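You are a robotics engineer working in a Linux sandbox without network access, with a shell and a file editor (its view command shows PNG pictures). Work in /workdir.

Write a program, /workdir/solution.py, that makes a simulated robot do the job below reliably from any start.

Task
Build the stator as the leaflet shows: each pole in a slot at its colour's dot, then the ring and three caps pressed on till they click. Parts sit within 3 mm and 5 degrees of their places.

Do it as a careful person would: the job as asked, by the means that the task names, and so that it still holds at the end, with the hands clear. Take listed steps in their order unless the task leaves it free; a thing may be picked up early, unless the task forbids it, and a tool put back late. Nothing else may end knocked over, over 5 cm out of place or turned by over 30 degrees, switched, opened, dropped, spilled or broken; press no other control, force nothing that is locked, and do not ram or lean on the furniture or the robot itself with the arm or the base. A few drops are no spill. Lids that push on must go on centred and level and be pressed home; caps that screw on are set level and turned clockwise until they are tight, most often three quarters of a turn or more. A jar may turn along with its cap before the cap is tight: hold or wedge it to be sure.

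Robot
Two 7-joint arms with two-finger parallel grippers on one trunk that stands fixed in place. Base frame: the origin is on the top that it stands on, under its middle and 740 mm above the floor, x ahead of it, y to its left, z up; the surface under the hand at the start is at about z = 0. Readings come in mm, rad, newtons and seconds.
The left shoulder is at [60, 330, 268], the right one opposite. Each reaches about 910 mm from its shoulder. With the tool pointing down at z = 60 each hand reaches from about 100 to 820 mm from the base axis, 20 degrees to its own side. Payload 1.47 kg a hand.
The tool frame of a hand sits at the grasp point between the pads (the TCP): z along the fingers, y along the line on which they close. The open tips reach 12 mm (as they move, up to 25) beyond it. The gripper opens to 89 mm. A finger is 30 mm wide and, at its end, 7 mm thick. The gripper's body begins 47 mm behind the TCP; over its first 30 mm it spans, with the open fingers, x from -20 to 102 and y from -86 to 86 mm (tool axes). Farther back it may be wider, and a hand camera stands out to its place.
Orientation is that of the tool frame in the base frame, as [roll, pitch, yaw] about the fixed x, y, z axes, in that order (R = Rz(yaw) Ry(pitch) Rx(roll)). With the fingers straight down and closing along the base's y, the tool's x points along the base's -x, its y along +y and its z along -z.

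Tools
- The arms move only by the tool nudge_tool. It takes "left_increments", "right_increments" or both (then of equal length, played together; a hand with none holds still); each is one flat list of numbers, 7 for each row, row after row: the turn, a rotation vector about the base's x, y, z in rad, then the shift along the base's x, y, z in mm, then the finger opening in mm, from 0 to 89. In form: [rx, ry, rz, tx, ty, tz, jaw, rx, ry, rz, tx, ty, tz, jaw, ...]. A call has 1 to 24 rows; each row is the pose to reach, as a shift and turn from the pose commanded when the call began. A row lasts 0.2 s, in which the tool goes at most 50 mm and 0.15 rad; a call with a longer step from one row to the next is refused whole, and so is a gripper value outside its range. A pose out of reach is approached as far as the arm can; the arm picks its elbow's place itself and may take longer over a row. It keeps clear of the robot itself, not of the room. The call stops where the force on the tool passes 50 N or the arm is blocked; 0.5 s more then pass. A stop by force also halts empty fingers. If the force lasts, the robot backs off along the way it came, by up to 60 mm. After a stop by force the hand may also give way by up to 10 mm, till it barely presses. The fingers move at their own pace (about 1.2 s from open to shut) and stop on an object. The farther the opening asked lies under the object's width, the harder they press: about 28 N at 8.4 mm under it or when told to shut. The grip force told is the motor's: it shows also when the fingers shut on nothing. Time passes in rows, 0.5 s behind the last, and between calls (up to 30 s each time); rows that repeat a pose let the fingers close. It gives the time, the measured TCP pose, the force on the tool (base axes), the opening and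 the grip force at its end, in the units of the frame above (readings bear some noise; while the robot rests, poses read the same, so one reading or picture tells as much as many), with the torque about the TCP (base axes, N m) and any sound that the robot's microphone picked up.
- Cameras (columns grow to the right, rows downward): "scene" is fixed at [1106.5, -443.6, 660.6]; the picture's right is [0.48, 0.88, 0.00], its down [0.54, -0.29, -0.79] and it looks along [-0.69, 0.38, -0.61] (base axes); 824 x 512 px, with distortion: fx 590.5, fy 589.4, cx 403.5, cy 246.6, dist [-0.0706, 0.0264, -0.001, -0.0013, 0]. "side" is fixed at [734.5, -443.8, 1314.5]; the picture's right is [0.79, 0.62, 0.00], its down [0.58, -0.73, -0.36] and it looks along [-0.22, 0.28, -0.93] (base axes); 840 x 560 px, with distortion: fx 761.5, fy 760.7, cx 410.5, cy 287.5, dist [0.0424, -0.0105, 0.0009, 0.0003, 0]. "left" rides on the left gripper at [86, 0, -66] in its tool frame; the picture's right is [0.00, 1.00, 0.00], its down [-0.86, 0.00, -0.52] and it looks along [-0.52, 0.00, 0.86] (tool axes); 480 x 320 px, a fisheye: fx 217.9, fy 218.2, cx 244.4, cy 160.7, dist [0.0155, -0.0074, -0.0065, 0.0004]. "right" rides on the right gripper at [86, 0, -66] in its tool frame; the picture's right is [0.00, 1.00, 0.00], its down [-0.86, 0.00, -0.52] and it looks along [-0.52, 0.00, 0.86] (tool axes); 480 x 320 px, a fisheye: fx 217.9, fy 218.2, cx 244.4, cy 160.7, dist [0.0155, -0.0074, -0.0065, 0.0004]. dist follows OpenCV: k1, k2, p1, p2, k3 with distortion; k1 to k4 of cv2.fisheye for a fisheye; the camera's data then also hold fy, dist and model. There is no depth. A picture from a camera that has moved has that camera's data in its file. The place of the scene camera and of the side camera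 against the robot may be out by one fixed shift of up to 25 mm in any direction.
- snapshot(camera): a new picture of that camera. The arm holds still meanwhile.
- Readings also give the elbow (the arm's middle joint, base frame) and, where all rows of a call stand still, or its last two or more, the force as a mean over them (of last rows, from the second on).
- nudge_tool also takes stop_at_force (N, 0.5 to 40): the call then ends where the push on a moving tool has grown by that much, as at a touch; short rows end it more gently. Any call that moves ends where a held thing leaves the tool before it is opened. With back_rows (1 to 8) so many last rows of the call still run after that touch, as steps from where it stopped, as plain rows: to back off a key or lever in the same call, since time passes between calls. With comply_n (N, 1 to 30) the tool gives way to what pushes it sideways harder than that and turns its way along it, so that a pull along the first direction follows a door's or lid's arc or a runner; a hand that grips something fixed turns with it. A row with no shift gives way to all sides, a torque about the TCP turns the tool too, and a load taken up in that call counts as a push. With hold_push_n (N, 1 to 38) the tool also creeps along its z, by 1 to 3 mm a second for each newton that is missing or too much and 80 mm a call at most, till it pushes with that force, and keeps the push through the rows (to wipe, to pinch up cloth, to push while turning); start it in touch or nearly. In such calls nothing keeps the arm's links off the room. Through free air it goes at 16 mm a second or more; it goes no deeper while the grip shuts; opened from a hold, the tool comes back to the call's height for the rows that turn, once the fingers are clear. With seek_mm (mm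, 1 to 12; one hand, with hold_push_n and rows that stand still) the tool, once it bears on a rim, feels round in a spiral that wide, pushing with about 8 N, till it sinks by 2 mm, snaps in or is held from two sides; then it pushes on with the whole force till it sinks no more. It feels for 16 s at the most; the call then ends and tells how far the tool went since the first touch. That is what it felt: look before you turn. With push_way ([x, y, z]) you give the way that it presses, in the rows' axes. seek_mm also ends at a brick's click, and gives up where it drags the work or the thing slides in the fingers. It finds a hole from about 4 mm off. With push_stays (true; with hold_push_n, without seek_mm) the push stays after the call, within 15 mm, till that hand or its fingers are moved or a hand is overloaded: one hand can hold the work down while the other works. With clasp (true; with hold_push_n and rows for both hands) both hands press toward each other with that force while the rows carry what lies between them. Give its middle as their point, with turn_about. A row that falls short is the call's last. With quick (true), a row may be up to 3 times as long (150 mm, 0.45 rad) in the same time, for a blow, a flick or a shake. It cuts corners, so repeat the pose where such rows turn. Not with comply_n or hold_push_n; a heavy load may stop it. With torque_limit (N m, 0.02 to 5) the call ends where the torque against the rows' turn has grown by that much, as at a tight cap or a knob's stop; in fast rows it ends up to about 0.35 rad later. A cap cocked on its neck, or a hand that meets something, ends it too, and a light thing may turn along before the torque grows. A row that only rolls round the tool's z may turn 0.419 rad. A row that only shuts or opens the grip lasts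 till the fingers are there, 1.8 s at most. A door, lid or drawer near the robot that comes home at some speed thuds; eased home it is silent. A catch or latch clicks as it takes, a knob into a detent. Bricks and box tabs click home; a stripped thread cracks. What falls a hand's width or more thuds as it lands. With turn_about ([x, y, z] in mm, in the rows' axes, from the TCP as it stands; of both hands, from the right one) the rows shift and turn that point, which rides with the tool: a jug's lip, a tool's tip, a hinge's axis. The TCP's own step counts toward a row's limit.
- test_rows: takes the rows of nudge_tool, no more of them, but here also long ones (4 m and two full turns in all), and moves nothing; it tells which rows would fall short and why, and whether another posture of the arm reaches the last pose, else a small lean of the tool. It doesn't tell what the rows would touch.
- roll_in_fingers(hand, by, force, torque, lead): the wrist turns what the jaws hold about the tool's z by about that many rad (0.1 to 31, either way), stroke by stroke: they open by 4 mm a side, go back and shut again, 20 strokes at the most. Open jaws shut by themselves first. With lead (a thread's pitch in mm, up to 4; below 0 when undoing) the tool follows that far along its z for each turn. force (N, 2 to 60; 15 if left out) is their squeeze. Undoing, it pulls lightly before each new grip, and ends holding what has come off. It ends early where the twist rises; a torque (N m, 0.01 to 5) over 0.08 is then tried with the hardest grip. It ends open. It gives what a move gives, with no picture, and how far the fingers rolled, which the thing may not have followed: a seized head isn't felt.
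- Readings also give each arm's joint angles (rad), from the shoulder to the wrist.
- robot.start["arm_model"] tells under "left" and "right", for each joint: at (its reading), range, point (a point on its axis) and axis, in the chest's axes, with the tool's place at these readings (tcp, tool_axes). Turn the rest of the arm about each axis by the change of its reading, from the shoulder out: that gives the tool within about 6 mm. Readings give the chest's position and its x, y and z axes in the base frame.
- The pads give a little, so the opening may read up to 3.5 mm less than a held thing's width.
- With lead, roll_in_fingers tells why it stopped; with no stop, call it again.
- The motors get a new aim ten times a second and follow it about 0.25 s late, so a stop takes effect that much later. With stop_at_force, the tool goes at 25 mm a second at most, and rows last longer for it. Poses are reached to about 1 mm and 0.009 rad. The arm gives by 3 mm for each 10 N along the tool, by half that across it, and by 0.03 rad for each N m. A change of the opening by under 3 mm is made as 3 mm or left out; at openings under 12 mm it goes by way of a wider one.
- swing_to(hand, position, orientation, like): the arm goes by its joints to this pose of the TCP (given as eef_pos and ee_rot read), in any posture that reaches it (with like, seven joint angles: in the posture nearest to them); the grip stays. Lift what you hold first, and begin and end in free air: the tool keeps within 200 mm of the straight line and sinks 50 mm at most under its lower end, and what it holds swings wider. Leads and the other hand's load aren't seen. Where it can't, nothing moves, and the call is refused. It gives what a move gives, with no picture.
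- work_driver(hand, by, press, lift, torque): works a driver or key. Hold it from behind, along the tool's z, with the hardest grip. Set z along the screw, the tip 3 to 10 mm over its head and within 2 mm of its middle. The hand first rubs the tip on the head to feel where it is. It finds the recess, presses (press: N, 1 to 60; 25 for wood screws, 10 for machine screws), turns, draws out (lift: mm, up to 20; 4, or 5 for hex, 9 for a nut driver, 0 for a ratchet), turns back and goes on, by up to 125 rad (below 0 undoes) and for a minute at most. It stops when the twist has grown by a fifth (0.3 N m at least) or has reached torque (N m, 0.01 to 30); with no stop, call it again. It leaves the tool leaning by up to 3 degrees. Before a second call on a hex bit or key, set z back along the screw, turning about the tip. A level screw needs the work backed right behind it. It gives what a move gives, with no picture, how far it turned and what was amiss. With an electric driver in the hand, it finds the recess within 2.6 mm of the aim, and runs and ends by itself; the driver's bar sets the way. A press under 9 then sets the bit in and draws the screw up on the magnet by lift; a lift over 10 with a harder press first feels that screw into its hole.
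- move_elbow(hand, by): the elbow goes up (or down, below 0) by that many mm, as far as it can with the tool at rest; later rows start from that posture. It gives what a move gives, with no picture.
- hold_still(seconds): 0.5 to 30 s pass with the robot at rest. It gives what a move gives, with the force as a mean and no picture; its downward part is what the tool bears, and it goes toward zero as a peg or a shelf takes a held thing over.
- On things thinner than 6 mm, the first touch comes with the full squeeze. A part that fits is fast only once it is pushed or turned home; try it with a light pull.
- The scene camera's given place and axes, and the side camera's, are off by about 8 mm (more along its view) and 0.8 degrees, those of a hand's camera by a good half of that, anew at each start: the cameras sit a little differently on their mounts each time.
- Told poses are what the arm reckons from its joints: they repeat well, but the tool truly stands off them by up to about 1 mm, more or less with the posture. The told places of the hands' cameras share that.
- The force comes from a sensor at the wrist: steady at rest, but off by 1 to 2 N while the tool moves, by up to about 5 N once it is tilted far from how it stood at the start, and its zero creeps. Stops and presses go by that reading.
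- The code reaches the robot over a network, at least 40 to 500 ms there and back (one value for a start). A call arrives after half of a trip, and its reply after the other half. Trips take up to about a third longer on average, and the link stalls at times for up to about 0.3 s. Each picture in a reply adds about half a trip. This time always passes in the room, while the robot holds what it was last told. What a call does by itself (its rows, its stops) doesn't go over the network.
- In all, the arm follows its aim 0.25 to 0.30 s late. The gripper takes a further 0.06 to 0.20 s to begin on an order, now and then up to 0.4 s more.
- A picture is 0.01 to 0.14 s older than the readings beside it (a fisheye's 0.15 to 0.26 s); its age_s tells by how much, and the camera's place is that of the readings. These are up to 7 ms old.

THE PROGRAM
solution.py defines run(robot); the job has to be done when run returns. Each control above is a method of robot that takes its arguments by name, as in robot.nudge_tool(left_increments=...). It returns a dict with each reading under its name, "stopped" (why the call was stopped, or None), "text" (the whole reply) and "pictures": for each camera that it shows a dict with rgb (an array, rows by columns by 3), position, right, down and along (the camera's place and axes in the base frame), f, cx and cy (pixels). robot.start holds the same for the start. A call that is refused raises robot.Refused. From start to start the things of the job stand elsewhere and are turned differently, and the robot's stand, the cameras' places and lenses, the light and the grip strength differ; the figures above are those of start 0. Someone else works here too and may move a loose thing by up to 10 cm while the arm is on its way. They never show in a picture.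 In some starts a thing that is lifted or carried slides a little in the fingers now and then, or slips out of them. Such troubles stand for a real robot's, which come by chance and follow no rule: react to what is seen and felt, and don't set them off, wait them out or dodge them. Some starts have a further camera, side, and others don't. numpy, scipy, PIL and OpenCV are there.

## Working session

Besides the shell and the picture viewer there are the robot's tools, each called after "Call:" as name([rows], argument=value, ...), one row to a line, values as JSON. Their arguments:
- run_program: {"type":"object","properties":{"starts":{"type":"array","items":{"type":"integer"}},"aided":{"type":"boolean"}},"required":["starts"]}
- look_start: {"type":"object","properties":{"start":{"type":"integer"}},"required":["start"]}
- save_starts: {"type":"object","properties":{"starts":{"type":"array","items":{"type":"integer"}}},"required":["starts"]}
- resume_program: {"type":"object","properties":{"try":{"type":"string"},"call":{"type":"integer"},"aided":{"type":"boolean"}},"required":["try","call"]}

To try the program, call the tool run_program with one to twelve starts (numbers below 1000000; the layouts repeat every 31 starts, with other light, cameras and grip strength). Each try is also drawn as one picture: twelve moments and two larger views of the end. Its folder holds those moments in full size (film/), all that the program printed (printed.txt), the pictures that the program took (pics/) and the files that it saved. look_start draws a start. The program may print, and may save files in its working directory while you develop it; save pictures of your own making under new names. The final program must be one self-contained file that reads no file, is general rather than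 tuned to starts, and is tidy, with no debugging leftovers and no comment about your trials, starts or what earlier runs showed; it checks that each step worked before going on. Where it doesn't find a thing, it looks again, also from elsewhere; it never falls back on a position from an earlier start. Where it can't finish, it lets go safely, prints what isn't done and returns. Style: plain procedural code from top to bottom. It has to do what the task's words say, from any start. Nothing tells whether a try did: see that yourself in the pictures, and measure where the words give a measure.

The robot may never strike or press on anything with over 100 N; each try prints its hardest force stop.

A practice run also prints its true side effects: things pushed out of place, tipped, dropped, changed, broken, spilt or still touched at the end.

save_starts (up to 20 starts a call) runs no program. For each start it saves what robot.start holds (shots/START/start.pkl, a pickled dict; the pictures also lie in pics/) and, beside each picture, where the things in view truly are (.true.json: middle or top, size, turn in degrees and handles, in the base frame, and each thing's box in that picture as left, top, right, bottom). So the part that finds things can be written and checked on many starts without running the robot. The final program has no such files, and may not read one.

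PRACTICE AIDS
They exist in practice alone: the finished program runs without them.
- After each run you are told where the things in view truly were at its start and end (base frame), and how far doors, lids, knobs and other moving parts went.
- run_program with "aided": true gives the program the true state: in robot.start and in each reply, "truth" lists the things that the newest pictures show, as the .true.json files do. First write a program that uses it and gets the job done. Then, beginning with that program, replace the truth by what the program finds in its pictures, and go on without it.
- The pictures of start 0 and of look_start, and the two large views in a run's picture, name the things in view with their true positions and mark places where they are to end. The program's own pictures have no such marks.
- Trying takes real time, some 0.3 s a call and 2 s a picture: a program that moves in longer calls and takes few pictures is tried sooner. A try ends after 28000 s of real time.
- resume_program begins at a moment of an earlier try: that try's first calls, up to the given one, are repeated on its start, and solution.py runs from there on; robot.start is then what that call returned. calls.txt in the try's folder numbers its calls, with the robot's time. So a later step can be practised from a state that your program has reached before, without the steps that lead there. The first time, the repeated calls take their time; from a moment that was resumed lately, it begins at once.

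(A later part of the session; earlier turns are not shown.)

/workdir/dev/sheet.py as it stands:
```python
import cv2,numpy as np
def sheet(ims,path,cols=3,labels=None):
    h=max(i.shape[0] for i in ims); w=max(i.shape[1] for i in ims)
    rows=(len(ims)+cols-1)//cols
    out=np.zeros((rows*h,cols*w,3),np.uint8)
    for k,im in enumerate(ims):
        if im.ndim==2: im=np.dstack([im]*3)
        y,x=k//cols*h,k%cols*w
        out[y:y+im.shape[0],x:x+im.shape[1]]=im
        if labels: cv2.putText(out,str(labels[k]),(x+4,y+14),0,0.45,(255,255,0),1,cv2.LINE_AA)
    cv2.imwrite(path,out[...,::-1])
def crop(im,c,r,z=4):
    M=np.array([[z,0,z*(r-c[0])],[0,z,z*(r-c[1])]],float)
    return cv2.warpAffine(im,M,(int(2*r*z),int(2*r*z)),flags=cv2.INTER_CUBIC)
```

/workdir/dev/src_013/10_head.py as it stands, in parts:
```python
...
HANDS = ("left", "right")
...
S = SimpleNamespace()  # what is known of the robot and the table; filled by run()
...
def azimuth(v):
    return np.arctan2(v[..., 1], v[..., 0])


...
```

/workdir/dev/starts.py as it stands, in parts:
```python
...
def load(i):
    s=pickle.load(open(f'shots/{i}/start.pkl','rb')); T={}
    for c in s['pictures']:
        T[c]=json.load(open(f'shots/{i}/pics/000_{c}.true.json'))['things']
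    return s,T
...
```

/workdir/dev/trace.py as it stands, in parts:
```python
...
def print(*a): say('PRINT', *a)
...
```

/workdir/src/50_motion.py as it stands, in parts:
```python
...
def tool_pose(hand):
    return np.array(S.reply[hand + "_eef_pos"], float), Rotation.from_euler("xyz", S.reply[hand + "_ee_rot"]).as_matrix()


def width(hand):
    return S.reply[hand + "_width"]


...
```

```bash
cd /workdir; cat src/80_handling.py src/85_strays.py
```

```text
# ---------------------------------------------------------------- finding the loose parts

def note_parts(cam):
    """Adds what the picture shows to the list of loose parts, and gives what it shows."""
    spots = spot_parts(cam)
    for spot in spots:
        known = min((other for other in S.loose if other.kind == spot.kind),
                    key=lambda other: norm(other.p - spot.p), default=None)
        if known is None or norm(known.p - spot.p) > 18 + 0.035 * max(spot.distance, known.distance):
            known = SimpleNamespace(**vars(spot), trust=0.0)
            S.loose.append(known)
        known.trust += min(1, 300 / spot.distance)
        if spot.distance < known.distance + 50:
            known.p, known.distance = spot.p, spot.distance
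    return spots


def forget(kind, p, reach=30.0):
    S.loose = [spot for spot in S.loose if spot.kind != kind or norm((spot.p - p)[:2]) > reach]


def expect(kind, p):
    """Makes this place the first one to look at for such a part."""
    forget(kind, p)
    S.loose.append(SimpleNamespace(kind=kind, p=at_height(p, 15), distance=400.0, trust=100.0))


def search_table(kind):
    """Looks over the mat with the fixed cameras, then from one place after another, till such a part shows."""
    for name in S.fixed_cameras:
        note_parts(take_picture(name))
    places = [p for p in GRID[30::36, 18::36].reshape(-1, 3) if on_grid(S.mat_depth, p) > 20 and 150 < norm(p) < 900]
    for p in sorted(places, key=lambda p: norm(p - S.centre) + 150 * S.random.random()):
        if any(spot.kind == kind for spot in S.loose):
            return
        try:
            note_parts(look_at(p, height=230))
        except Setback as setback:
            print(f"No look from there: {setback}.")


def cylinder(kind, p):
    """An upright cylinder (x, y, radius, height) round an upright part with its middle at p."""
    return (*p[:2], GIRTH.get(kind, 19), p[2] + HALF_HEIGHT.get(kind, 18))


def obstacles(spots=(), part=None):
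    """The stator and the loose parts other than this one."""
    return ([(*S.centre[:2], radius, height) for radius, height in (PLATE, HUB, SHAFT)]
            + [cylinder(kind, seat(kind, index)[0]) for kind, index in S.fitted]
            + [cylinder(spot.kind, at_height(spot.p, HALF_HEIGHT.get(spot.kind, 18))) for spot in spots
               if spot.distance < 400 and norm((spot.p - part.p)[:2]) > (40 if spot.kind == part.kind != "cap" else 12)])


def lies(part):
    return abs(part.R[2, 2]) < 0.7


def find_part(kind):
    """Measures a part of this kind on the mat from close by; None if none shows."""
    for _ in range(12):
        if all(spot.kind != kind for spot in S.loose):
            search_table(kind)
        hint = max((spot for spot in S.loose if spot.kind == kind), key=lambda spot: spot.trust, default=None)
        if hint is None:
            break
        place = hint.p
        cam = look_at(place)
        forget(kind, place, 1.0)
        spots = note_parts(cam)
        near = [spot.p for spot in spots if spot.kind == kind and norm(spot.p - place) < 130]
        for p in sorted(near, key=lambda p: norm(p - place)) or [place]:
            part = match_part(cam, kind, p) if off_carrier(p) else None
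            if part and off_carrier(part.p):
                expect(kind, part.p)
                if lies(part):  # which end is which shows only from one of them
                    axis = azimuth(part.R[:, 2])
                    part = match_part(look_at(part.p, sides=(axis, axis + np.pi)), kind, part.p) or part
                part.things = obstacles(spots, part)
                return part
            forget(kind, p)
    return None


# ---------------------------------------------------------------- gripping

def tool_for(hold, p, R):
    """The tool's pose when the part that it holds in this way has the pose p, R."""
    axes = R @ hold.R.T
    return p - axes @ hold.p, axes


def plan_grip(hand, part, R, middle, opening):
    """A grip with tool axes R that has the part's middle at this point of the tool frame."""
    hold = SimpleNamespace(kind=part.kind, p=np.array(middle, float), R=R.T @ part.R)
    q, cost = station(hand, *tool_for(hold, part.p, part.R), opening, part.things)
    return SimpleNamespace(hand=hand, hold=hold, opening=opening, q=q, cost=cost)


def seat(kind, index):
    """Middle and direction of a fitted part."""
    if kind in COLOURS:
        angle = slot_angles(S.yaw)[index]
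        return S.centre + POLE_CIRCLE * heading(angle) + POLE_SEAT * UP, angle
    angle = slot_angles(S.yaw)[S.key]
    if kind == "ring":
        return S.centre + RING_SEAT * UP, angle
    angle += STUD_ANGLES[index]
    return S.centre + STUD_CIRCLE * heading(angle) + CAP_SEAT * UP, angle


def plan_fitting(part, places, known=None):
    """The easiest way to take an upright part straight to one of the places, or None."""
    kind, known, best = part.kind, {} if known is None else known, None
    if kind in COLOURS:  # by the top of the bobbin's two flanges
        ways = [(side * np.pi / 2, (0, -1.15 * side, 37.5), 44, [side * np.pi / 2]) for side in (-1, 1)]
    elif kind == "ring":
        ways = [(turn, (0, 0, 17.3), 80, [turn]) for turn in np.radians(np.arange(0, 360, 45))]
    else:  # the fingers must pass between the other caps
        ways = [(turn, (0, 0, 21), 36, [0, np.pi]) for turn in np.radians(np.arange(0, 360, 45))]
    for hand in S.calibrated:
        for turn, middle, opening, fitting_turns in ways:
            grip = plan_grip(hand, part, pointing_down(azimuth(part.R[:, 0]) + turn), middle, opening)
            for index in places if grip.cost < EASY else []:
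                for fitting_turn in fitting_turns:
                    if (hand, index, fitting_turn) not in known:
                        p, angle = seat(kind, index)
                        known[hand, index, fitting_turn] = station(hand, p + middle[2] * UP, pointing_down(angle + fitting_turn),
                                                                   opening, start=grip.q)[1]
                    cost = grip.cost + known[hand, index, fitting_turn]
                    if cost < (best.cost if best else 2 * EASY):
                        best = SimpleNamespace(**{**vars(grip), "cost": cost}, index=index, turn=fitting_turn)
    return best


def shut_on_part(hand):
    opening = S.jaw[hand]
    set_jaw(hand, 0)
    if width(hand) < 8:
        set_jaw(hand, opening)
        raise Setback("the fingers shut on nothing")


def pick_up(grip, part):
    """Goes down to the part, measuring it again on the way, and lifts it."""
    hand, hold = grip.hand, grip.hold
    set_jaw(hand, max(grip.opening, 60))
    travel(hand, grip.q)
    S.jaw[hand] = grip.opening
    for going_down, over in ((move, 45), (move_exactly, part.p[2] + tip_reach(grip.opening) - hold.p[2] + 8)):
        seen = match_part(take_picture(hand), part.kind, part.p, like=part.R)
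        if seen is None or norm(seen.p - part.p) > 12:
            raise Setback("the part is no longer where it was")
        part = seen
        p, R = tool_for(hold, part.p, part.R)
        going_down(hand, p + over * UP, R)
    aim = S.aim[hand][0] - (tool_pose(hand)[0][2] - p[2]) * UP
    if move(hand, aim, step=4, stop_at_force=5) and tool_pose(hand)[0][2] > p[2] + 2.5:
        raise Setback("the fingers met something on the way down")
    p, R = tool_pose(hand)
    shut_on_part(hand)
    # The pads centre the part between them; along them it stays where it was.
    middle = (part.p - p) @ R
    S.held[hand] = SimpleNamespace(kind=part.kind, p=np.array([middle[0], hold.p[1], middle[2]]), R=hold.R, width=width(hand))
    forget(part.kind, part.p)
    rise_to(hand, HOVER)


def free_places(things):
    """Open spots on the mat within easy reach, in no particular order."""
    points = GRID[::4, ::4].reshape(-1, 3)
    taken = np.array([thing[:2] for thing in things] + [spot.p[:2] for spot in S.loose])
    good = ((on_grid(S.mat_depth, points) > 45) & (norm(points[:, None, :2] - taken).min(1) > 75) & ~near_robot(points, 180)
            & (norm(points - S.centre) > 150) & (norm(points - S.centre) < 420) & (points[:, 0] > 150))
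    return S.random.permutation(points[good])


def plan_setting_down(hand, hold, tilt, places, things, start=None):
    """A pose in which the hand can leave the part on the mat, best one from which it can then be fitted."""
    shape, known, best = SHAPES[hold.kind], {}, SimpleNamespace(cost=np.inf)
    for count, spot in enumerate(free_places(things)[:250]):
        R = pointing_down(S.random.uniform(-np.pi, np.pi), tilt)
        axes = R @ hold.R
        p = at_height(spot, -(shape.corners @ axes[2]).min()) - R @ hold.p
        q, cost = station(hand, p, R, 70, things, start)
        if cost < best.cost:
            if axes[2, 2] > 0.8:
                left = SimpleNamespace(kind=hold.kind, things=things)
                left.p, left.R = resting(shape, -UP, spot, azimuth(axes[:, 0] + np.cross(axes[:, 1], UP)))
                after = plan_fitting(left, places, known)
                cost += after.cost if after else 3 * EASY + norm(spot - S.centre) / 30
            else:
                cost += norm(spot - (430, 0, 0)) / 30
            if cost < best.cost:
                best = SimpleNamespace(cost=cost, q=q, p=p, R=R, spot=spot)
        if count > 60 and best.cost < 2 * EASY:
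            break
    return best


def set_down(hand, target):
    """Lowers the held part till it touches the mat, and lets go."""
    hold = S.held[hand]
    if not np.isfinite(target.cost):
        raise Setback("there is no free place for the part")
    travel(hand, target.q)
    move(hand, target.p + 14 * UP, target.R, stop_at_force=8)
    move(hand, target.p - 3 * UP, step=2, stop_at_force=2.5)
    S.held[hand] = None
    expect(hold.kind, target.spot)
    set_jaw(hand, hold.width + 24)
    rise_to(hand, HOVER)


def clear_hands(places):
    """Leaves both hands empty and above the table; what one still holds goes back on the mat."""
    for hand in HANDS:
        if not S.settled:
            rest()
        hold, (p, R) = S.held[hand], tool_pose(hand)
        if hold and (width(hand) < hold.width - 6 or S.jaw[hand] > 0):
            S.held[hand] = None
            expect(hold.kind, p + R @ hold.p)
            S.stator_looks = 3 * int(norm((p - S.centre)[:2]) < 200)
        rise_to(hand, HOVER)
        if S.held[hand]:
            set_down(hand, plan_setting_down(hand, hold, np.arcsin(R[2, 0]), places, obstacles()))


def deepest_hold(part, R, tilts, opening):
    """Where in the tool frame the part's middle lies deepest between the pads with the fingers touching nothing."""
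    shape, axes = SHAPES[part.kind], R.T @ part.R
    along, depth = np.reshape(np.meshgrid(np.arange(-12, 12.1), np.arange(-8, 12.1, 0.5)), (2, -1))
    middles = np.stack([along, 0 * along, tip_reach(np.ptp(shape.corners @ axes[1])) - depth], 1)
    score = np.minimum(15 - abs(along), depth) + 0.3 * shape.radius - 3 - 0.02 * abs(along)
    for tilt, spare in zip(tilts, (1.2, 0.0)):
        height = -(shape.corners @ (pointing_down(0, tilt) @ axes)[2]).min()
        score[15 * abs(np.sin(tilt)) + along * np.sin(tilt) + depth * np.cos(tilt) > height - spare] = 0
    balls = np.array(finger_balls(opening))
    score[(distance_to(part.things, part.p + (balls[:, :3] - middles[:, None]) @ R.T) < balls[:, 3] + 1).any(1)] = 0
    return middles[np.argmax(score)], score.max()


def plan_moving(part, ways, places):
    """The best grip among the ways (the tool's yaw, its tilts at the start and the end) and where to set the part down."""
    grips = []
    for yaw, tilts in ways:
        R = pointing_down(yaw, tilts[0])
        across = np.ptp(SHAPES[part.kind].corners @ part.R.T @ R[:, 1])
        for play in (24, 10):
            middle, depth = deepest_hold(part, R, tilts, min(across + play, 89))
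            for hand in HANDS if depth > 1.5 else []:
                grip = plan_grip(hand, part, R, middle, min(across + play, 89))
                grip.tilt = tilts[1]
                grip.cost += (3 * tilts[0] ** 2 + 10 / depth + 30 / play + 4 * (hand not in S.calibrated)
                              + 3 * (part.kind in COLOURS) * abs(grip.hold.R[1, 1]))
                grips.append(grip)
            if depth > 10:
                break
    plans = [(grip, plan_setting_down(grip.hand, grip.hold, grip.tilt, places, part.things, grip.q))
             for grip in sorted(grips, key=lambda grip: grip.cost)[:4] if grip.cost < 3 * EASY]
    return min((plan for plan in plans if np.isfinite(plan[1].cost)), key=lambda plan: plan[0].cost + plan[1].cost, default=None)


def rearrange(part, places):
    """Moves a part that cannot be fitted from where it is to a better place, if it can with a quarter turn towards upright."""
    count = 4 if part.kind in COLOURS or lies(part) else 12
    yaws = azimuth(part.R[:, 2 if lies(part) else 0]) + np.arange(count) * 2 * np.pi / count
    plan = None
    if part.R[2, 2] < 0.7:
        # The end on the camera's side rises as the tilt grows.
        rising, sinking = (yaws[:1], yaws[2:3]) if lies(part) else (yaws, yaws)
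        turns = [(-0.26, 0.96), (-0.14, 1.04)]
        plan = plan_moving(part, [(yaw, tilts) for yaw in rising for tilts in turns]
                           + [(yaw, tilts[::-1]) for yaw in sinking for tilts in turns], places)
    plan = plan or plan_moving(part, [(yaw, (tilt, tilt)) for yaw in yaws for tilt in (0, 0.35, 0.6, 0.87)], places)
    if plan is None:
        raise Setback("no hand can take the part where it lies")
    pick_up(plan[0], part)
    set_down(plan[0].hand, plan[1])
# ---------------------------------------------------------------- parts that have fallen on the stator

def silhouettes(cam, things):
    """Pixels that upright cylinders (x, y, radius, top, bottom) cover."""
    mask = np.zeros(cam.rgb.shape[:2], np.uint8)
    for x, y, radius, *ends in things:
        rims = np.vstack([np.c_[circle(radius, 16, x, y), np.full(16, z)] for z in ends])
        cv2.fillConvexPoly(mask, cv2.convexHull(np.int32(np.round(project(cam, rims)))), 1)
    return mask > 0


def signs_of(cam, kind):
    """How much each pixel speaks for a part of this kind that does not belong to the stator."""
    rgb, mat = cv2.GaussianBlur(np.float32(cam.rgb), (0, 0), 0.6), mat_mask(cam.rgb)
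    masks, light = colour_masks(rgb), rgb.mean(2) / np.median(rgb[mat].mean(1))
    plain = ~(mat | masks["red"] | masks["yellow"] | masks["blue"]) & cam.valid
    fitted = [(*cylinder(kind, seat(kind, index)[0]), seat(kind, index)[0][2] - HALF_HEIGHT.get(kind, 18))
              for other, index in S.fitted if other == kind]
    shaft, poles = (*S.centre[:2], SHAFT[0] + 2, SHAFT[1], HUB[1]), POLE_SEAT + 17
    tops = silhouettes(cam, [(*S.centre[:2], POLE_CIRCLE + 12, poles)])
    if kind == "ring":
        return (plain & (light < 0.75)) * np.where(silhouettes(cam, [(*S.centre[:2], *HUB, poles)]), 0.5, 1.0)
    if kind == "cap":
        weight = np.where(silhouettes(cam, [(*S.centre[:2], *PLATE)]) & ~tops, 0.1, 1.0)
        return (plain & (light > 1.3) & ~silhouettes(cam, fitted + [shaft])) * weight
    dots = [(*(S.centre + DOT_CIRCLE * heading(angle))[:2], DOT_RADIUS + 2.5, PLATE_TOP) for angle in slot_angles(S.yaw)]
    return masks[kind] & cam.valid & ~silhouettes(cam, fitted + dots + [shaft] * (kind == "yellow"))


def find_stray(cams, kind):
    """The point over the carrier where the views agree best on such a part, and how strongly."""
    across = np.arange(-90, 91, 2.5)
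    points = S.centre + np.stack(np.meshgrid(across, across, np.arange(15, 90, 4), indexing="ij"), -1).reshape(len(across) ** 2, -1, 3)
    votes = np.mean([np.sqrt(look_up(cam, cv2.GaussianBlur(np.float32(signs_of(cam, kind)), (0, 0), 0.4 * SHAPES[kind].radius), points))
                     for cam in cams], 0) * (norm((points - S.centre)[..., :2]) < 90)
    return points.reshape(-1, 3)[np.argmax(votes)], votes.max()


def plan_pinch(kind, p):
    """A grip from above, as deep as the stator lets the fingers go and shut, on a part at p that lies any way."""
    narrowest, openings = {"cap": (10, (36, 28)), "ring": (48, (89, 78))}.get(kind, (20, (64, 54, 44)))
    things, options = np.array(obstacles()), []
    for yaw in np.radians(np.arange(0, 360, 15)):
        for opening in openings:
            for along in (0, -6, 6, -12, 12):
                R, middle = pointing_down(yaw), p + along * heading(yaw)
                swept = np.array([(x, side * y, 0) for x in np.linspace(-16, 16, 9) for side in (-1, 1)
                                  for y in np.arange(narrowest / 2, opening / 2 + 10, 3)]) @ R.T + middle
                under = (norm(swept[:, None, :2] - things[:, :2]) < things[:, 2]).any(0)
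                tips = max(things[under, 3].max(initial=0) + 2, p[2] - 16)
                cost = max(tips - p[2] + 10, 0) + abs(along) / 3 + (openings[0] - opening) / 3 + 3 * S.random.random()
                options.append((cost, at_height(middle, tips + 25), R, opening))
    grips = []
    for cost, p, R, opening in sorted(options, key=lambda option: option[0])[:40]:
        for hand in S.calibrated:
            q, reach = station(hand, p, R, opening)
            grips.append(SimpleNamespace(cost=cost + reach / 2, hand=hand, q=q, p=p, R=R, opening=opening))
    return min(grips, key=lambda grip: grip.cost)


def clear_stator(kind, places, sure):
    """Looks at the stator from all sides and puts such a part on the mat if one lies on it; `sure` if it is nowhere else."""
    cams = []
    for yaw in np.radians(np.arange(0, 360, 90)) + S.random.random():
        try:
            cams.append(look_at(S.centre, S.calibrated, sides=(yaw,)))
        except Setback as setback:
            print(f"No look from that side: {setback}.")
            continue
        locate_carrier(cams[-1])
        note_parts(cams[-1])
    if len(cams) < 2:
        raise Setback("the stator cannot be seen")
    p, votes = find_stray(cams, kind)
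    if votes < (0.15 if sure else 0.75 if kind == "ring" else 0.3):
        return
    grip = plan_pinch(kind, p)
    hand = grip.hand
    if not np.isfinite(grip.cost):
        raise Setback("no hand reaches the part on the stator")
    set_jaw(hand, grip.opening)
    travel(hand, grip.q)
    move_exactly(hand, at_height(grip.p, 125), grip.R)
    if move(hand, grip.p, step=4, stop_at_force=4):
        move(hand, S.aim[hand][0] + 1.5 * UP)
    shut_on_part(hand)
    if move(hand, S.aim[hand][0] + 40 * UP, step=3, stop_at_force=5):
        set_jaw(hand, grip.opening)
        raise Setback("the part on the stator does not come free")
    S.held[hand] = SimpleNamespace(kind=kind, p=np.array([0, 0, 24 - HALF_HEIGHT.get(kind, 18)]), R=pointing_down(0), width=width(hand))
    clear_hands(places)
```

```bash
cd /workdir; cat src/90_job.py; cat dev/trace.py dev/env.py dev/held.py dev/calls.py dev/build.sh dev/sub.py
```

```text
# ---------------------------------------------------------------- fitting

def fitting_pose(grip):
    """The tool's pose when the held part sits in its place."""
    p, angle = seat(grip.hold.kind, grip.index)
    R = pointing_down(angle + grip.turn)
    return p - R @ S.held[grip.hand].p, R


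def line_up(grip, gap):
    """Brings the held part over its place, `gap` higher than it will sit, measuring the carrier on the way."""
    hand = grip.hand
    for _ in range(3):
        p, R = fitting_pose(grip)
        q, cost = station(hand, p, R, S.held[hand].width)
        if not np.isfinite(cost):
            raise Setback("the place is out of this hand's reach")
        travel(hand, q)
        if not locate_carrier(take_picture(hand)):
            S.stator_looks = 3
            raise Setback("the carrier's dots do not show")
        if norm(fitting_pose(grip)[0] - p) < 15:
            break
    p, R = fitting_pose(grip)
    move(hand, p + (gap + 6) * UP, R, stop_at_force=8)
    locate_carrier(take_picture(hand))


def height(hand):
    return tool_pose(hand)[0][2]


def feel_in(grip, gap, entered, force):
    """Lowers the part gently and, where it meets a rim, feels round till it gets within `entered` of its seat."""
    hand = grip.hand
    line_up(grip, gap)
    for search in (2, 2.5, 4):
        p, R = fitting_pose(grip)
        move_exactly(hand, p + gap * UP, R, stop_at_force=8)
        move(hand, S.aim[hand][0] - (gap + 2) * UP, step=2.5, stop_at_force=4)
        if entered < height(hand) - p[2] < gap + 2:
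            press(hand, force, seek_mm=search)
        if height(hand) - p[2] < entered:
            return
        rise_to(hand, p[2] + gap + 6, step=5)
        locate_carrier(take_picture(hand))
    S.stator_looks = 3
    raise Setback("the part does not go in")


def push_home(hand, top):
    """Feels with the shut fingers whether the part's top is at this point, and pushes it there if it is too high."""
    level = top[2] + TOUCH_REACH
    rise_to(hand, level + 14)
    set_jaw(hand, 0)
    move(hand, at_height(top, level + 12), stop_at_force=6)
    move(hand, at_height(S.aim[hand][0], level - 6), step=2, stop_at_force=6)
    for force in (15, 28):
        if 1.2 < height(hand) - level < 13:
            press(hand, force)
    miss = height(hand) - level
    rise_to(hand, HOVER)
    if abs(miss) > 2.5:
        S.stator_looks = 3
        raise Setback(f"the part's top is {miss:.0f} mm off its height")


def fit_pole(grip):
    hand = grip.hand
    feel_in(grip, 29, 12, 8)
    move(hand, S.aim[hand][0] + UP)
    set_jaw(hand, 29)
    S.held[hand] = None
    middle, angle = seat(grip.hold.kind, grip.index)
    push_home(hand, middle - 2.5 * heading(angle) + 17.1 * UP)


def click_home(grip, clicks, forces, opening):
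    """Presses the part, with a new grip for each force, till more than this many clicks have been heard; lets go."""
    hand = grip.hand
    for force in forces:
        press(hand, force)
        set_jaw(hand, opening)
        if S.clicks > clicks:
            S.held[hand] = None
            return
        move(hand, at_height(S.aim[hand][0], fitting_pose(grip)[0][2] + 3))
        shut_on_part(hand)
    raise Setback("the part does not click")


def fit_ring(grip):
    clicks = S.clicks
    feel_in(grip, 26, 12, 10)
    click_home(grip, clicks, (28, 34, 38), 70)
    rise_to(grip.hand, HOVER)


def fit_cap(grip):
    clicks = S.clicks
    feel_in(grip, 14, 7, 8)
    click_home(grip, clicks, (18, 26, 32), 22)
    push_home(grip.hand, seat("cap", grip.index)[0] + HALF_HEIGHT["cap"] * UP)


def install(kind, places):
    """Fits one part of this kind in one of the places and gives that place."""
    for _ in range(20):
        try:
            clear_hands(places)
            if S.stator_looks:
                S.stator_looks -= 1
                clear_stator(kind, places, sure=False)
                S.stator_looks = 0
            part = find_part(kind)
            grip = plan_fitting(part, places) if part and part.R[2, 2] > 0.7 else None
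            if grip:
                pick_up(grip, part)
                {"ring": fit_ring, "cap": fit_cap}.get(kind, fit_pole)(grip)
                return grip.index
            if part:
                rearrange(part, places)
            else:
                clear_stator(kind, places, sure=True)
        except Setback as setback:
            print(f"{NAMES[kind]}: {setback}; trying again.")
    raise Setback(f"no attempt with the {NAMES[kind]} worked")


# ---------------------------------------------------------------- the job

def look_round():
    """Pictures from all round, taken with both hands high up."""
    cams = []
    for hand in HANDS:
        p, R = link_frames(hand, joints(hand))[-1]
        q = postures(hand, at_height(p, 360), R)
        q = q[np.argmin(norm(q - joints(hand)))]
        for q7 in np.sign(q[6]) * np.array([2.4, 0.8, -0.8, -2.4]):
            swing(hand, np.r_[q[:6], q7])
            cams.append(take_picture(hand))
    return cams


def measure_carrier():
    """Sets up the hands' cameras on the carrier and reads its dots and its key; gives the pictures, or none if it fails."""
    S.dot_colours, cams = np.zeros((9, 3)), []
    for hand in sorted(HANDS, key=lambda hand: norm(SHOULDER[hand] - S.centre)):
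        for _ in range(3):
            try:
                cams += calibrate(hand)
                S.calibrated = sorted({hand, *S.calibrated})
                break
            except Setback as setback:
                print(f"Measuring with the {hand} hand: {setback}.")
    keys = sum((key_scores(cam) for cam in cams), np.zeros(9))
    S.key = int(np.argmax(keys))
    dots_read = S.dot_colours.any(1).all() and (np.bincount(np.argmax(S.dot_colours, 1), minlength=3) == 3).all()
    return cams if dots_read and keys[S.key] > 1.5 * np.sort(keys)[-2] else []


def survey():
    """Maps the room and finds the carrier and the loose parts."""
    wide = look_round()
    views = wide
    for attempt in range(5):
        places = carrier_candidates(views + [take_picture(name) for name in S.fixed_cameras])
        if places:
            S.centre = places[attempt // 2 % len(places)]
            map_room(wide, S.centre)
            S.resting = {hand: resting_postures(hand) for hand in HANDS}
            close = measure_carrier()
            for cam in wide + close if close else []:
                note_parts(cam)
            if close:
                return
            for hand in HANDS:
                step_aside(hand, np.array([[*S.centre, 250]]))
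        views = [take_picture(hand) for hand in HANDS] if places else look_round()
    raise Setback("the carrier was not found")


def withdraw():
    """Puts down whatever the hands still hold and takes them away from the stator."""
    for _ in range(3):
        try:
            clear_hands([])
            for hand in S.resting:
                if norm((tool_pose(hand)[0] - S.centre)[:2]) < 150:
                    step_aside(hand, np.array([[*S.centre, 150]]))
            return
        except Setback as setback:
            print(f"Withdrawing: {setback}.")
    for hand in HANDS:
        if S.held[hand]:
            move(hand, at_height(S.aim[hand][0], 28), step=8, stop_at_force=3)
            set_jaw(hand, width(hand) + 20)
            rise_to(hand, HOVER)


def run(robot):
    S.robot, S.reply, S.random = robot, robot.start, np.random.default_rng(0)
    S.fixed_cameras = [name for name in robot.start["pictures"] if name not in HANDS]
    S.aim, S.settled = {hand: tool_pose(hand) for hand in HANDS}, True
    S.jaw, S.held, S.mount = dict.fromkeys(HANDS, 89.0), dict.fromkeys(HANDS), dict.fromkeys(HANDS, np.zeros(6))
    S.failed, S.resting, S.calibrated = {hand: [] for hand in HANDS}, {}, []
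    S.yaw, S.loose, S.fitted, S.clicks, S.stator_looks = 0.0, [], [], 0, 0
    steps = [colour for colour in COLOURS for _ in range(3)] + ["ring"] + ["cap"] * 3
    try:
        survey()
        places = {colour: list(np.flatnonzero(np.argmax(S.dot_colours, 1) == k)) for k, colour in enumerate(COLOURS)}
        places.update(ring=[0], cap=[0, 1, 2])
        for kind in steps:
            index = install(kind, places[kind])
            places[kind].remove(index)
            S.fitted.append((kind, index))
        print("The stator is built." if S.clicks >= 4 else "Not done: a part that had clicked has come loose again.")
    except Setback as setback:
        print(f"Not done, as {setback}: " + ", ".join(NAMES[kind] for kind in steps[len(S.fitted):]) + ".")
    try:
        withdraw()
    except Setback as setback:
        print(f"Not done: clearing the hands, as {setback}.")


# ---- development tracing
import pickle, time, zlib
np.set_printoptions(precision=1, suppress=True, linewidth=200)
LOG, OUT, CALLS = [], [], []
class Spy:
    def __init__(s, r): s.r, s.n, s.start, s.Refused = r, 0, r.start, r.Refused
    def __getattr__(s, name):
        def call(**k):
            s.n += 1
            try: r = getattr(s.r, name)(**k)
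            except s.r.Refused as e:
                say('REFUSED', name, e, np.round(k.get('like', 0), 2).tolist(), {h: joints(h).round(2).tolist() for h in HANDS}); raise
            if name == 'snapshot':
                pic = dict(r['pictures'][k['camera']]); pic['rgb'] = cv2.imencode('.png', pic['rgb'])[1]
                LOG.append(dict(n=s.n, cam=k['camera'], pic=pic, truth=r.get('truth'), mount=dict(S.mount), st={a: b for a, b in S.reply.items() if a not in ('pictures', 'truth')}))
                S.truth = r.get('truth') or []
            else:
                extra = [l for l in r['text'].split('\n') if l and not l.startswith(('left_', 'right_', 'chest', 'clock', 'right joints', 'left joints', 'stopped', 'stops so'))]
                h = k.get('hand') or ('left' if 'left_increments' in k else 'right')
                CALLS.append((s.n, name, k, S.aim.copy(), {a: b for a, b in r.items() if a not in ('pictures', 'truth', 'text')}))
                if extra or k.get('hold_push_n', 0) > 2 or r['stopped'] and 'as much as' not in r['stopped']:
                    say('   .', name[:5], {a: b for a, b in k.items() if a in ('stop_at_force', 'hold_push_n', 'seek_mm')}, np.array(r[h + '_eef_pos']), r[h + '_contact_force'], r[h + '_width'], r['clock'], (r['stopped'] or '')[14:].split(':', 1)[-1][:25], [x.replace('tool went since the first touch', '') for x in extra])
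            return r
        return call
def say(*a): OUT.append(f'{S.robot.n:4d} ' + ' '.join(map(str, a)))
def print(*a): say('PRINT', *a)
def short(t): return f"{t['name'][:4]}{[round(x) for x in t['centre']]}y{t['yaw']:.0f}t{t['tilt']}"
def nearest(p, word=''):
    ts = [t for t in getattr(S, 'truth', []) if word in t['name']]
    return short(min(ts, key=lambda t: norm(np.array(t['centre'][:2]) - p[:2]))) if ts else ''
def traced(name, after=None, before=None):
    f = globals()[name]
    def g(*a, **k):
        if before: say(name, before(*a, **k))
        r = f(*a, **k)
        if after: say(name, '->', after(r, *a, **k))
        return r
    globals()[name] = g
traced('match_part', lambda r, cam, kind, spot, **k: (f'{kind} {r.p} y{np.degrees(azimuth(r.R[:, 0])):.1f} up{r.R[2, 2]:.1f} mis{r.misfit:.2f} mk{r.marked:.1f} li{r.likeness:.2f}' if r else f'{kind} NONE at {spot}') + ' ' + nearest(spot))
traced('locate_carrier', lambda r, cam: f'{r} {S.centre[:2].round(2).tolist()} {np.degrees(S.yaw):.2f} ' + nearest(S.centre, 'carrier'))
traced('calibrate', lambda r, hand: f'{hand} {len(r)} {S.mount[hand][:3]} {S.mount[hand][3:] * 1000} {S.centre} {np.degrees(S.yaw):.1f} ' + nearest(S.centre, 'carrier'))
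traced('survey', lambda r: f'key {S.key} {np.degrees(slot_angles(S.yaw)[S.key]):.0f} colours {np.argmax(S.dot_colours, 1)} {S.dot_colours.max(1).min()} leaflet {S.leaflet[0]} loose {[(s.kind[:2], int(s.trust)) for s in S.loose]}')
traced('plan_fitting') if 0 else None
traced('pick_up', lambda r, grip, part: f'held {S.held[grip.hand].p} w{S.held[grip.hand].width} clock {S.reply["clock"]}', lambda grip, part: f'{grip.hand} cost {grip.cost:.1f} index {getattr(grip, "index", None)} tilt {np.degrees(np.arcsin((part.R @ grip.hold.R.T)[2, 0])):.0f}>{np.degrees(getattr(grip, "tilt", 0)):.0f} {grip.hold.p}')
traced('set_down', None, lambda hand, t: f'{hand} {t.spot} cost {t.cost:.1f}')
traced('find_stray', lambda r, cams, kind: f'{kind} {r[0]} votes {r[1]:.2f} views {len(cams)} ' + nearest(r[0], {'ring': 'ring', 'cap': 'cap'}.get(kind, kind)))
traced('plan_pinch', lambda r, kind, p: f'{r.hand} cost {r.cost:.1f} {r.p} open {r.opening}')
traced('press', lambda r, hand, force, **k: f'clicks {S.clicks}', lambda hand, force, **k: f'{force} {k} from {tool_pose(hand)[0]}') if 0 else None
_rise = rise_to
def rise_to(hand, z, **k):
    if z == HOVER and S.jaw[hand] == 0 and not S.held[hand] and height(hand) < 130: say('   top', height(hand))
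    _rise(hand, z, **k)
traced('search_table', None, lambda kind: kind)
traced('install', lambda r, kind, places: f'==== {kind} {r} clock {S.reply["clock"]}')
_run = run
def run(robot):
    import builtins, traceback
    t0 = time.process_time()
    try: _run(Spy(robot))
    except Exception: OUT.append(traceback.format_exc())
    finally:
        pickle.dump(LOG, open('log.pkl', 'wb')); pickle.dump(CALLS, open('calls.pkl', 'wb')); open('trace.txt', 'w').write('\n'.join(OUT) + '\n')
        builtins.print(f'calls {S.robot.n} pics {len(LOG)} cpu {time.process_time() - t0:.0f}', sum('PRINT' in l for l in OUT), 'prints;', OUT[-1][-100:])
import sys,glob,pickle,json,time; sys.path.insert(0,'/workdir/dev')
from sheet import sheet,crop
for f in sorted(glob.glob('/workdir/src/*.py')): exec(compile(open(f).read(),f,'exec'))
np.set_printoptions(precision=2,suppress=True,linewidth=200)
exec(open('/workdir/dev/ov.py').read())
exec(open('dev/env.py').read())
import sys
L=pickle.load(open(f'runs/{sys.argv[1]}/log.pkl','rb'));last=None
for e in L:
    h=e['cam']
    if h not in HANDS or not 8<e['st'][h+'_width']<56 or e['st'][h+'_finger_force']<10: last=None; continue
    S.reply=e['st'];p,R=tool_pose(h)
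    t=min(e['truth'],key=lambda t:norm(np.array(t['centre'])-p-R[:,2]*25));d=(np.array(t['centre'])-p)@R
    if last is None: print(f"\n{e['n']} {t['name'][:4]} w{width(h)}",end=' ')
    last=1;print(f"{d.round(1)}t{t['tilt']}",end=' ')
exec(open('dev/env.py').read())
run,a,b=sys.argv[1],int(sys.argv[2]),int(sys.argv[3])
np.set_printoptions(precision=1)
for n,name,k,aim,r in pickle.load(open(f'runs/{run}/calls.pkl','rb')):
    if a<=n<=b:
        h=k.get('hand') or ('left' if 'left_increments' in k else 'right')
        if name=='hold_still': continue
        R=Rotation.from_euler('xyz',r[h+'_ee_rot']).as_matrix()
        print(n,name[:5],h[0],{x[:4]:y for x,y in k.items() if x in('stop_at_force','hold_push_n','comply_n','seek_mm')},np.array(r[h+'_eef_pos']),'yaw%.1f'%np.degrees(azimuth(R[:,0])),'tilt',np.degrees(R[:2,2]),r[h+'_contact_force'],r[h+'_torque'][2],r[h+'_width'],(r['stopped'] or '')[20:45],r.get('heard') or '', np.round(r[h+'_joint angles'],2).tolist() if len(sys.argv)>4 else '')
#!/bin/bash
cd /workdir; python - "$@" <<'P'
import sys,glob
parts=[open(f).read().strip('\n') for f in sorted(glob.glob('src/*.py'))]
s='\n\n\n'.join(parts)+'\n'
for f in sys.argv[1:]: s+=open(f).read()
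compile(s,'solution.py','exec');open('solution.py','w').write(s);print(len(s.split('\n')),'lines')
P
def sub(f,a,b):
    f='/workdir/src/'+f if '/' not in f else f
    s=open(f).read();assert s.count(a)>=1,(f,a);open(f,'w').write(s.replace(a,b))
def swap(f,a,b,new):
    f='/workdir/src/'+f;s=open(f).read();i=s.index(a);j=s.index(b,i+1) if b else len(s);open(f,'w').write(s[:i]+new+s[j:])
```

```bash
cd /workdir; cat > dev/ring1.py <<'E'
exec(open('dev/env.py').read())
import sys
for run in sys.argv[1:]:
    L=pickle.load(open(f'runs/{run}/log.pkl','rb'));print('==',run)
    last=None
    for e in L:
        h=e['cam']
        if not e['truth']: continue
        ring=[t for t in e['truth'] if 'ring' in t['name']];car=[t for t in e['truth'] if 'carrier' in t['name']]
        if not ring: continue
        r=ring[0];key=(tuple(np.round(r['centre'])),round(r['yaw']))
        if key==last: continue
        last=key
        s=''
        if h in HANDS:
            S.reply=e['st'];p,R=tool_pose(h);s=f"{h} tool {p.round(1)} yaw {np.degrees(azimuth(R[:,0])):.1f} w{width(h)}"
        print(e['n'],'ring',r['centre'],r['yaw'],r['tilt'],'carrier',[(c['centre'],c['yaw']) for c in car],s)
E
python dev/ring1.py 018_start29 018_start13 018_start24 018_start18; grep -n "ring" runs/018_start29/trace.txt | head -20
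```

```text
== 018_start29
3 ring [427.0, 493.0, 14.0] 28.0 0 carrier [([236.0, 177.0, 32.0], 99.0)] left tool [395.9 413.  360.1] yaw 161.7 w88.8
731 ring [237.0, 178.0, 142.0] 105.0 0 carrier [([236.0, 177.0, 32.0], 99.0)] left tool [237.1 178.  160.1] yaw 98.9 w51.6
733 ring [236.0, 178.0, 89.0] 105.0 0 carrier [([236.0, 177.0, 32.0], 99.0)] left tool [236.1 178.2 106.4] yaw 98.9 w51.6
744 ring [235.0, 178.0, 57.0] 107.0 0 carrier [([235.0, 179.0, 32.0], 100.0)] left tool [411.  -10.5 160. ] yaw 70.1 w70.4
== 018_start13
3 ring [225.0, 79.0, 14.0] -34.0 0 carrier [([459.0, -39.0, 32.0], -6.0)] left tool [373.  116.9 360.1] yaw -178.7 w88.9
613 ring [458.0, -38.0, 143.0] -5.0 0 carrier [([459.0, -38.0, 32.0], -6.0)] right tool [458.1 -37.8 159.9] yaw 84.5 w51.9
615 ring [460.0, -38.0, 88.0] -5.0 0 carrier [([459.0, -38.0, 32.0], -6.0)] right tool [460.  -37.6 105.7] yaw 84.5 w51.9
631 ring [457.0, -40.0, 57.0] 0.0 0 carrier [([457.0, -40.0, 32.0], -6.0)] right tool [ 693.5 -104.4  160.3] yaw 170.1 w70.4
== 018_start24
3 ring [374.0, 536.0, 14.0] 54.0 0 carrier [([326.0, 237.0, 32.0], 123.0)] left tool [411.8 491.  359.9] yaw 167.4 w88.8
430 ring [326.0, 236.0, 142.0] 124.0 0 carrier [([326.0, 237.0, 32.0], 123.0)] left tool [325.6 236.7 159.9] yaw 122.7 w52.0
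432 ring [326.0, 237.0, 88.0] 125.0 0 carrier [([326.0, 237.0, 32.0], 123.0)] left tool [326.1 237.6 105.5] yaw 122.7 w52.0
450 ring [322.0, 239.0, 57.0] 127.0 0 carrier [([322.0, 238.0, 32.0], 123.0)] left tool [366.4 -32.5 160.1] yaw 56.1 w69.7
481 ring [322.0, 238.0, 57.0] 127.0 0 carrier [([322.0, 238.0, 32.0], 123.0)] right tool [307.9 -15.3 159.7] yaw 38.3 w69.7
511 ring [321.0, 238.0, 57.0] 127.0 0 carrier [([322.0, 238.0, 32.0], 123.0)] left tool [249.5 -33.  160.2] yaw 66.7 w70.4
== 018_start18
3 ring [421.0, 91.0, 14.0] -133.0 0 carrier [([372.0, -172.0, 32.0], -130.0)] left tool [460.9 -43.8 359.4] yaw 177.2 w88.8
505 ring [374.0, -170.0, 142.0] -130.0 0 carrier [([373.0, -171.0, 32.0], -130.0)] right tool [ 374.3 -170.7  159.7] yaw 140.2 w52.0
507 ring [373.0, -171.0, 88.0] -130.0 0 carrier [([373.0, -171.0, 32.0], -130.0)] right tool [ 373.7 -171.7  105.6] yaw 140.2 w52.0
535 ring [459.0, -359.0, 14.0] -141.0 0 carrier [([367.0, -176.0, 32.0], -130.0)] right tool [ 460.3 -360.3  159.8] yaw 69.8 w75.6
548 ring [374.0, -171.0, 144.0] -131.0 0 carrier [([367.0, -176.0, 32.0], -130.0)] right tool [ 374.3 -170.9  160. ] yaw 95.1 w52.0
550 ring [367.0, -176.0, 88.0] -131.0 0 carrier [([367.0, -176.0, 32.0], -130.0)] right tool [ 367.5 -176.4  104.8] yaw 95.1 w52.0
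577 ring [440.0, -340.0, 14.0] -162.0 0 carrier [([359.0, -180.0, 32.0], -130.0)] right tool [ 440.4 -339.6  160.5] yaw 7.9 w75.6
590 ring [368.0, -177.0, 143.0] -130.0 0 carrier [([359.0, -180.0, 32.0], -130.0)] right tool [ 368.7 -176.6  160.4] yaw 50.3 w52.0
592 ring [360.0, -180.0, 88.0] -130.0 0 carrier [([359.0, -180.0, 32.0], -130.0)] right tool [ 360.5 -179.3  105.9] yaw 50.3 w52.0
608 ring [355.0, -181.0, 57.0] -132.0 0 carrier [([356.0, -182.0, 32.0], -130.0)] right tool [ 607.7 -358.7  160. ] yaw 32.8 w69.6
188: 717 match_part -> ring [427.2 493.4  14. ] y-62.2 up1.0 mis0.08 mk1.0 li0.89 conn[427, 493, 14]y28t0
190: 721 match_part -> ring [427.1 493.3  14. ] y-63.1 up1.0 mis0.08 mk1.0 li0.89 conn[427, 493, 14]y28t0
191: 723 match_part -> ring [427.1 493.5  14. ] y-63.4 up1.0 mis0.12 mk1.0 li0.97 conn[427, 493, 14]y28t0
197: 739 install -> ==== ring 0 clock 1759.0
```

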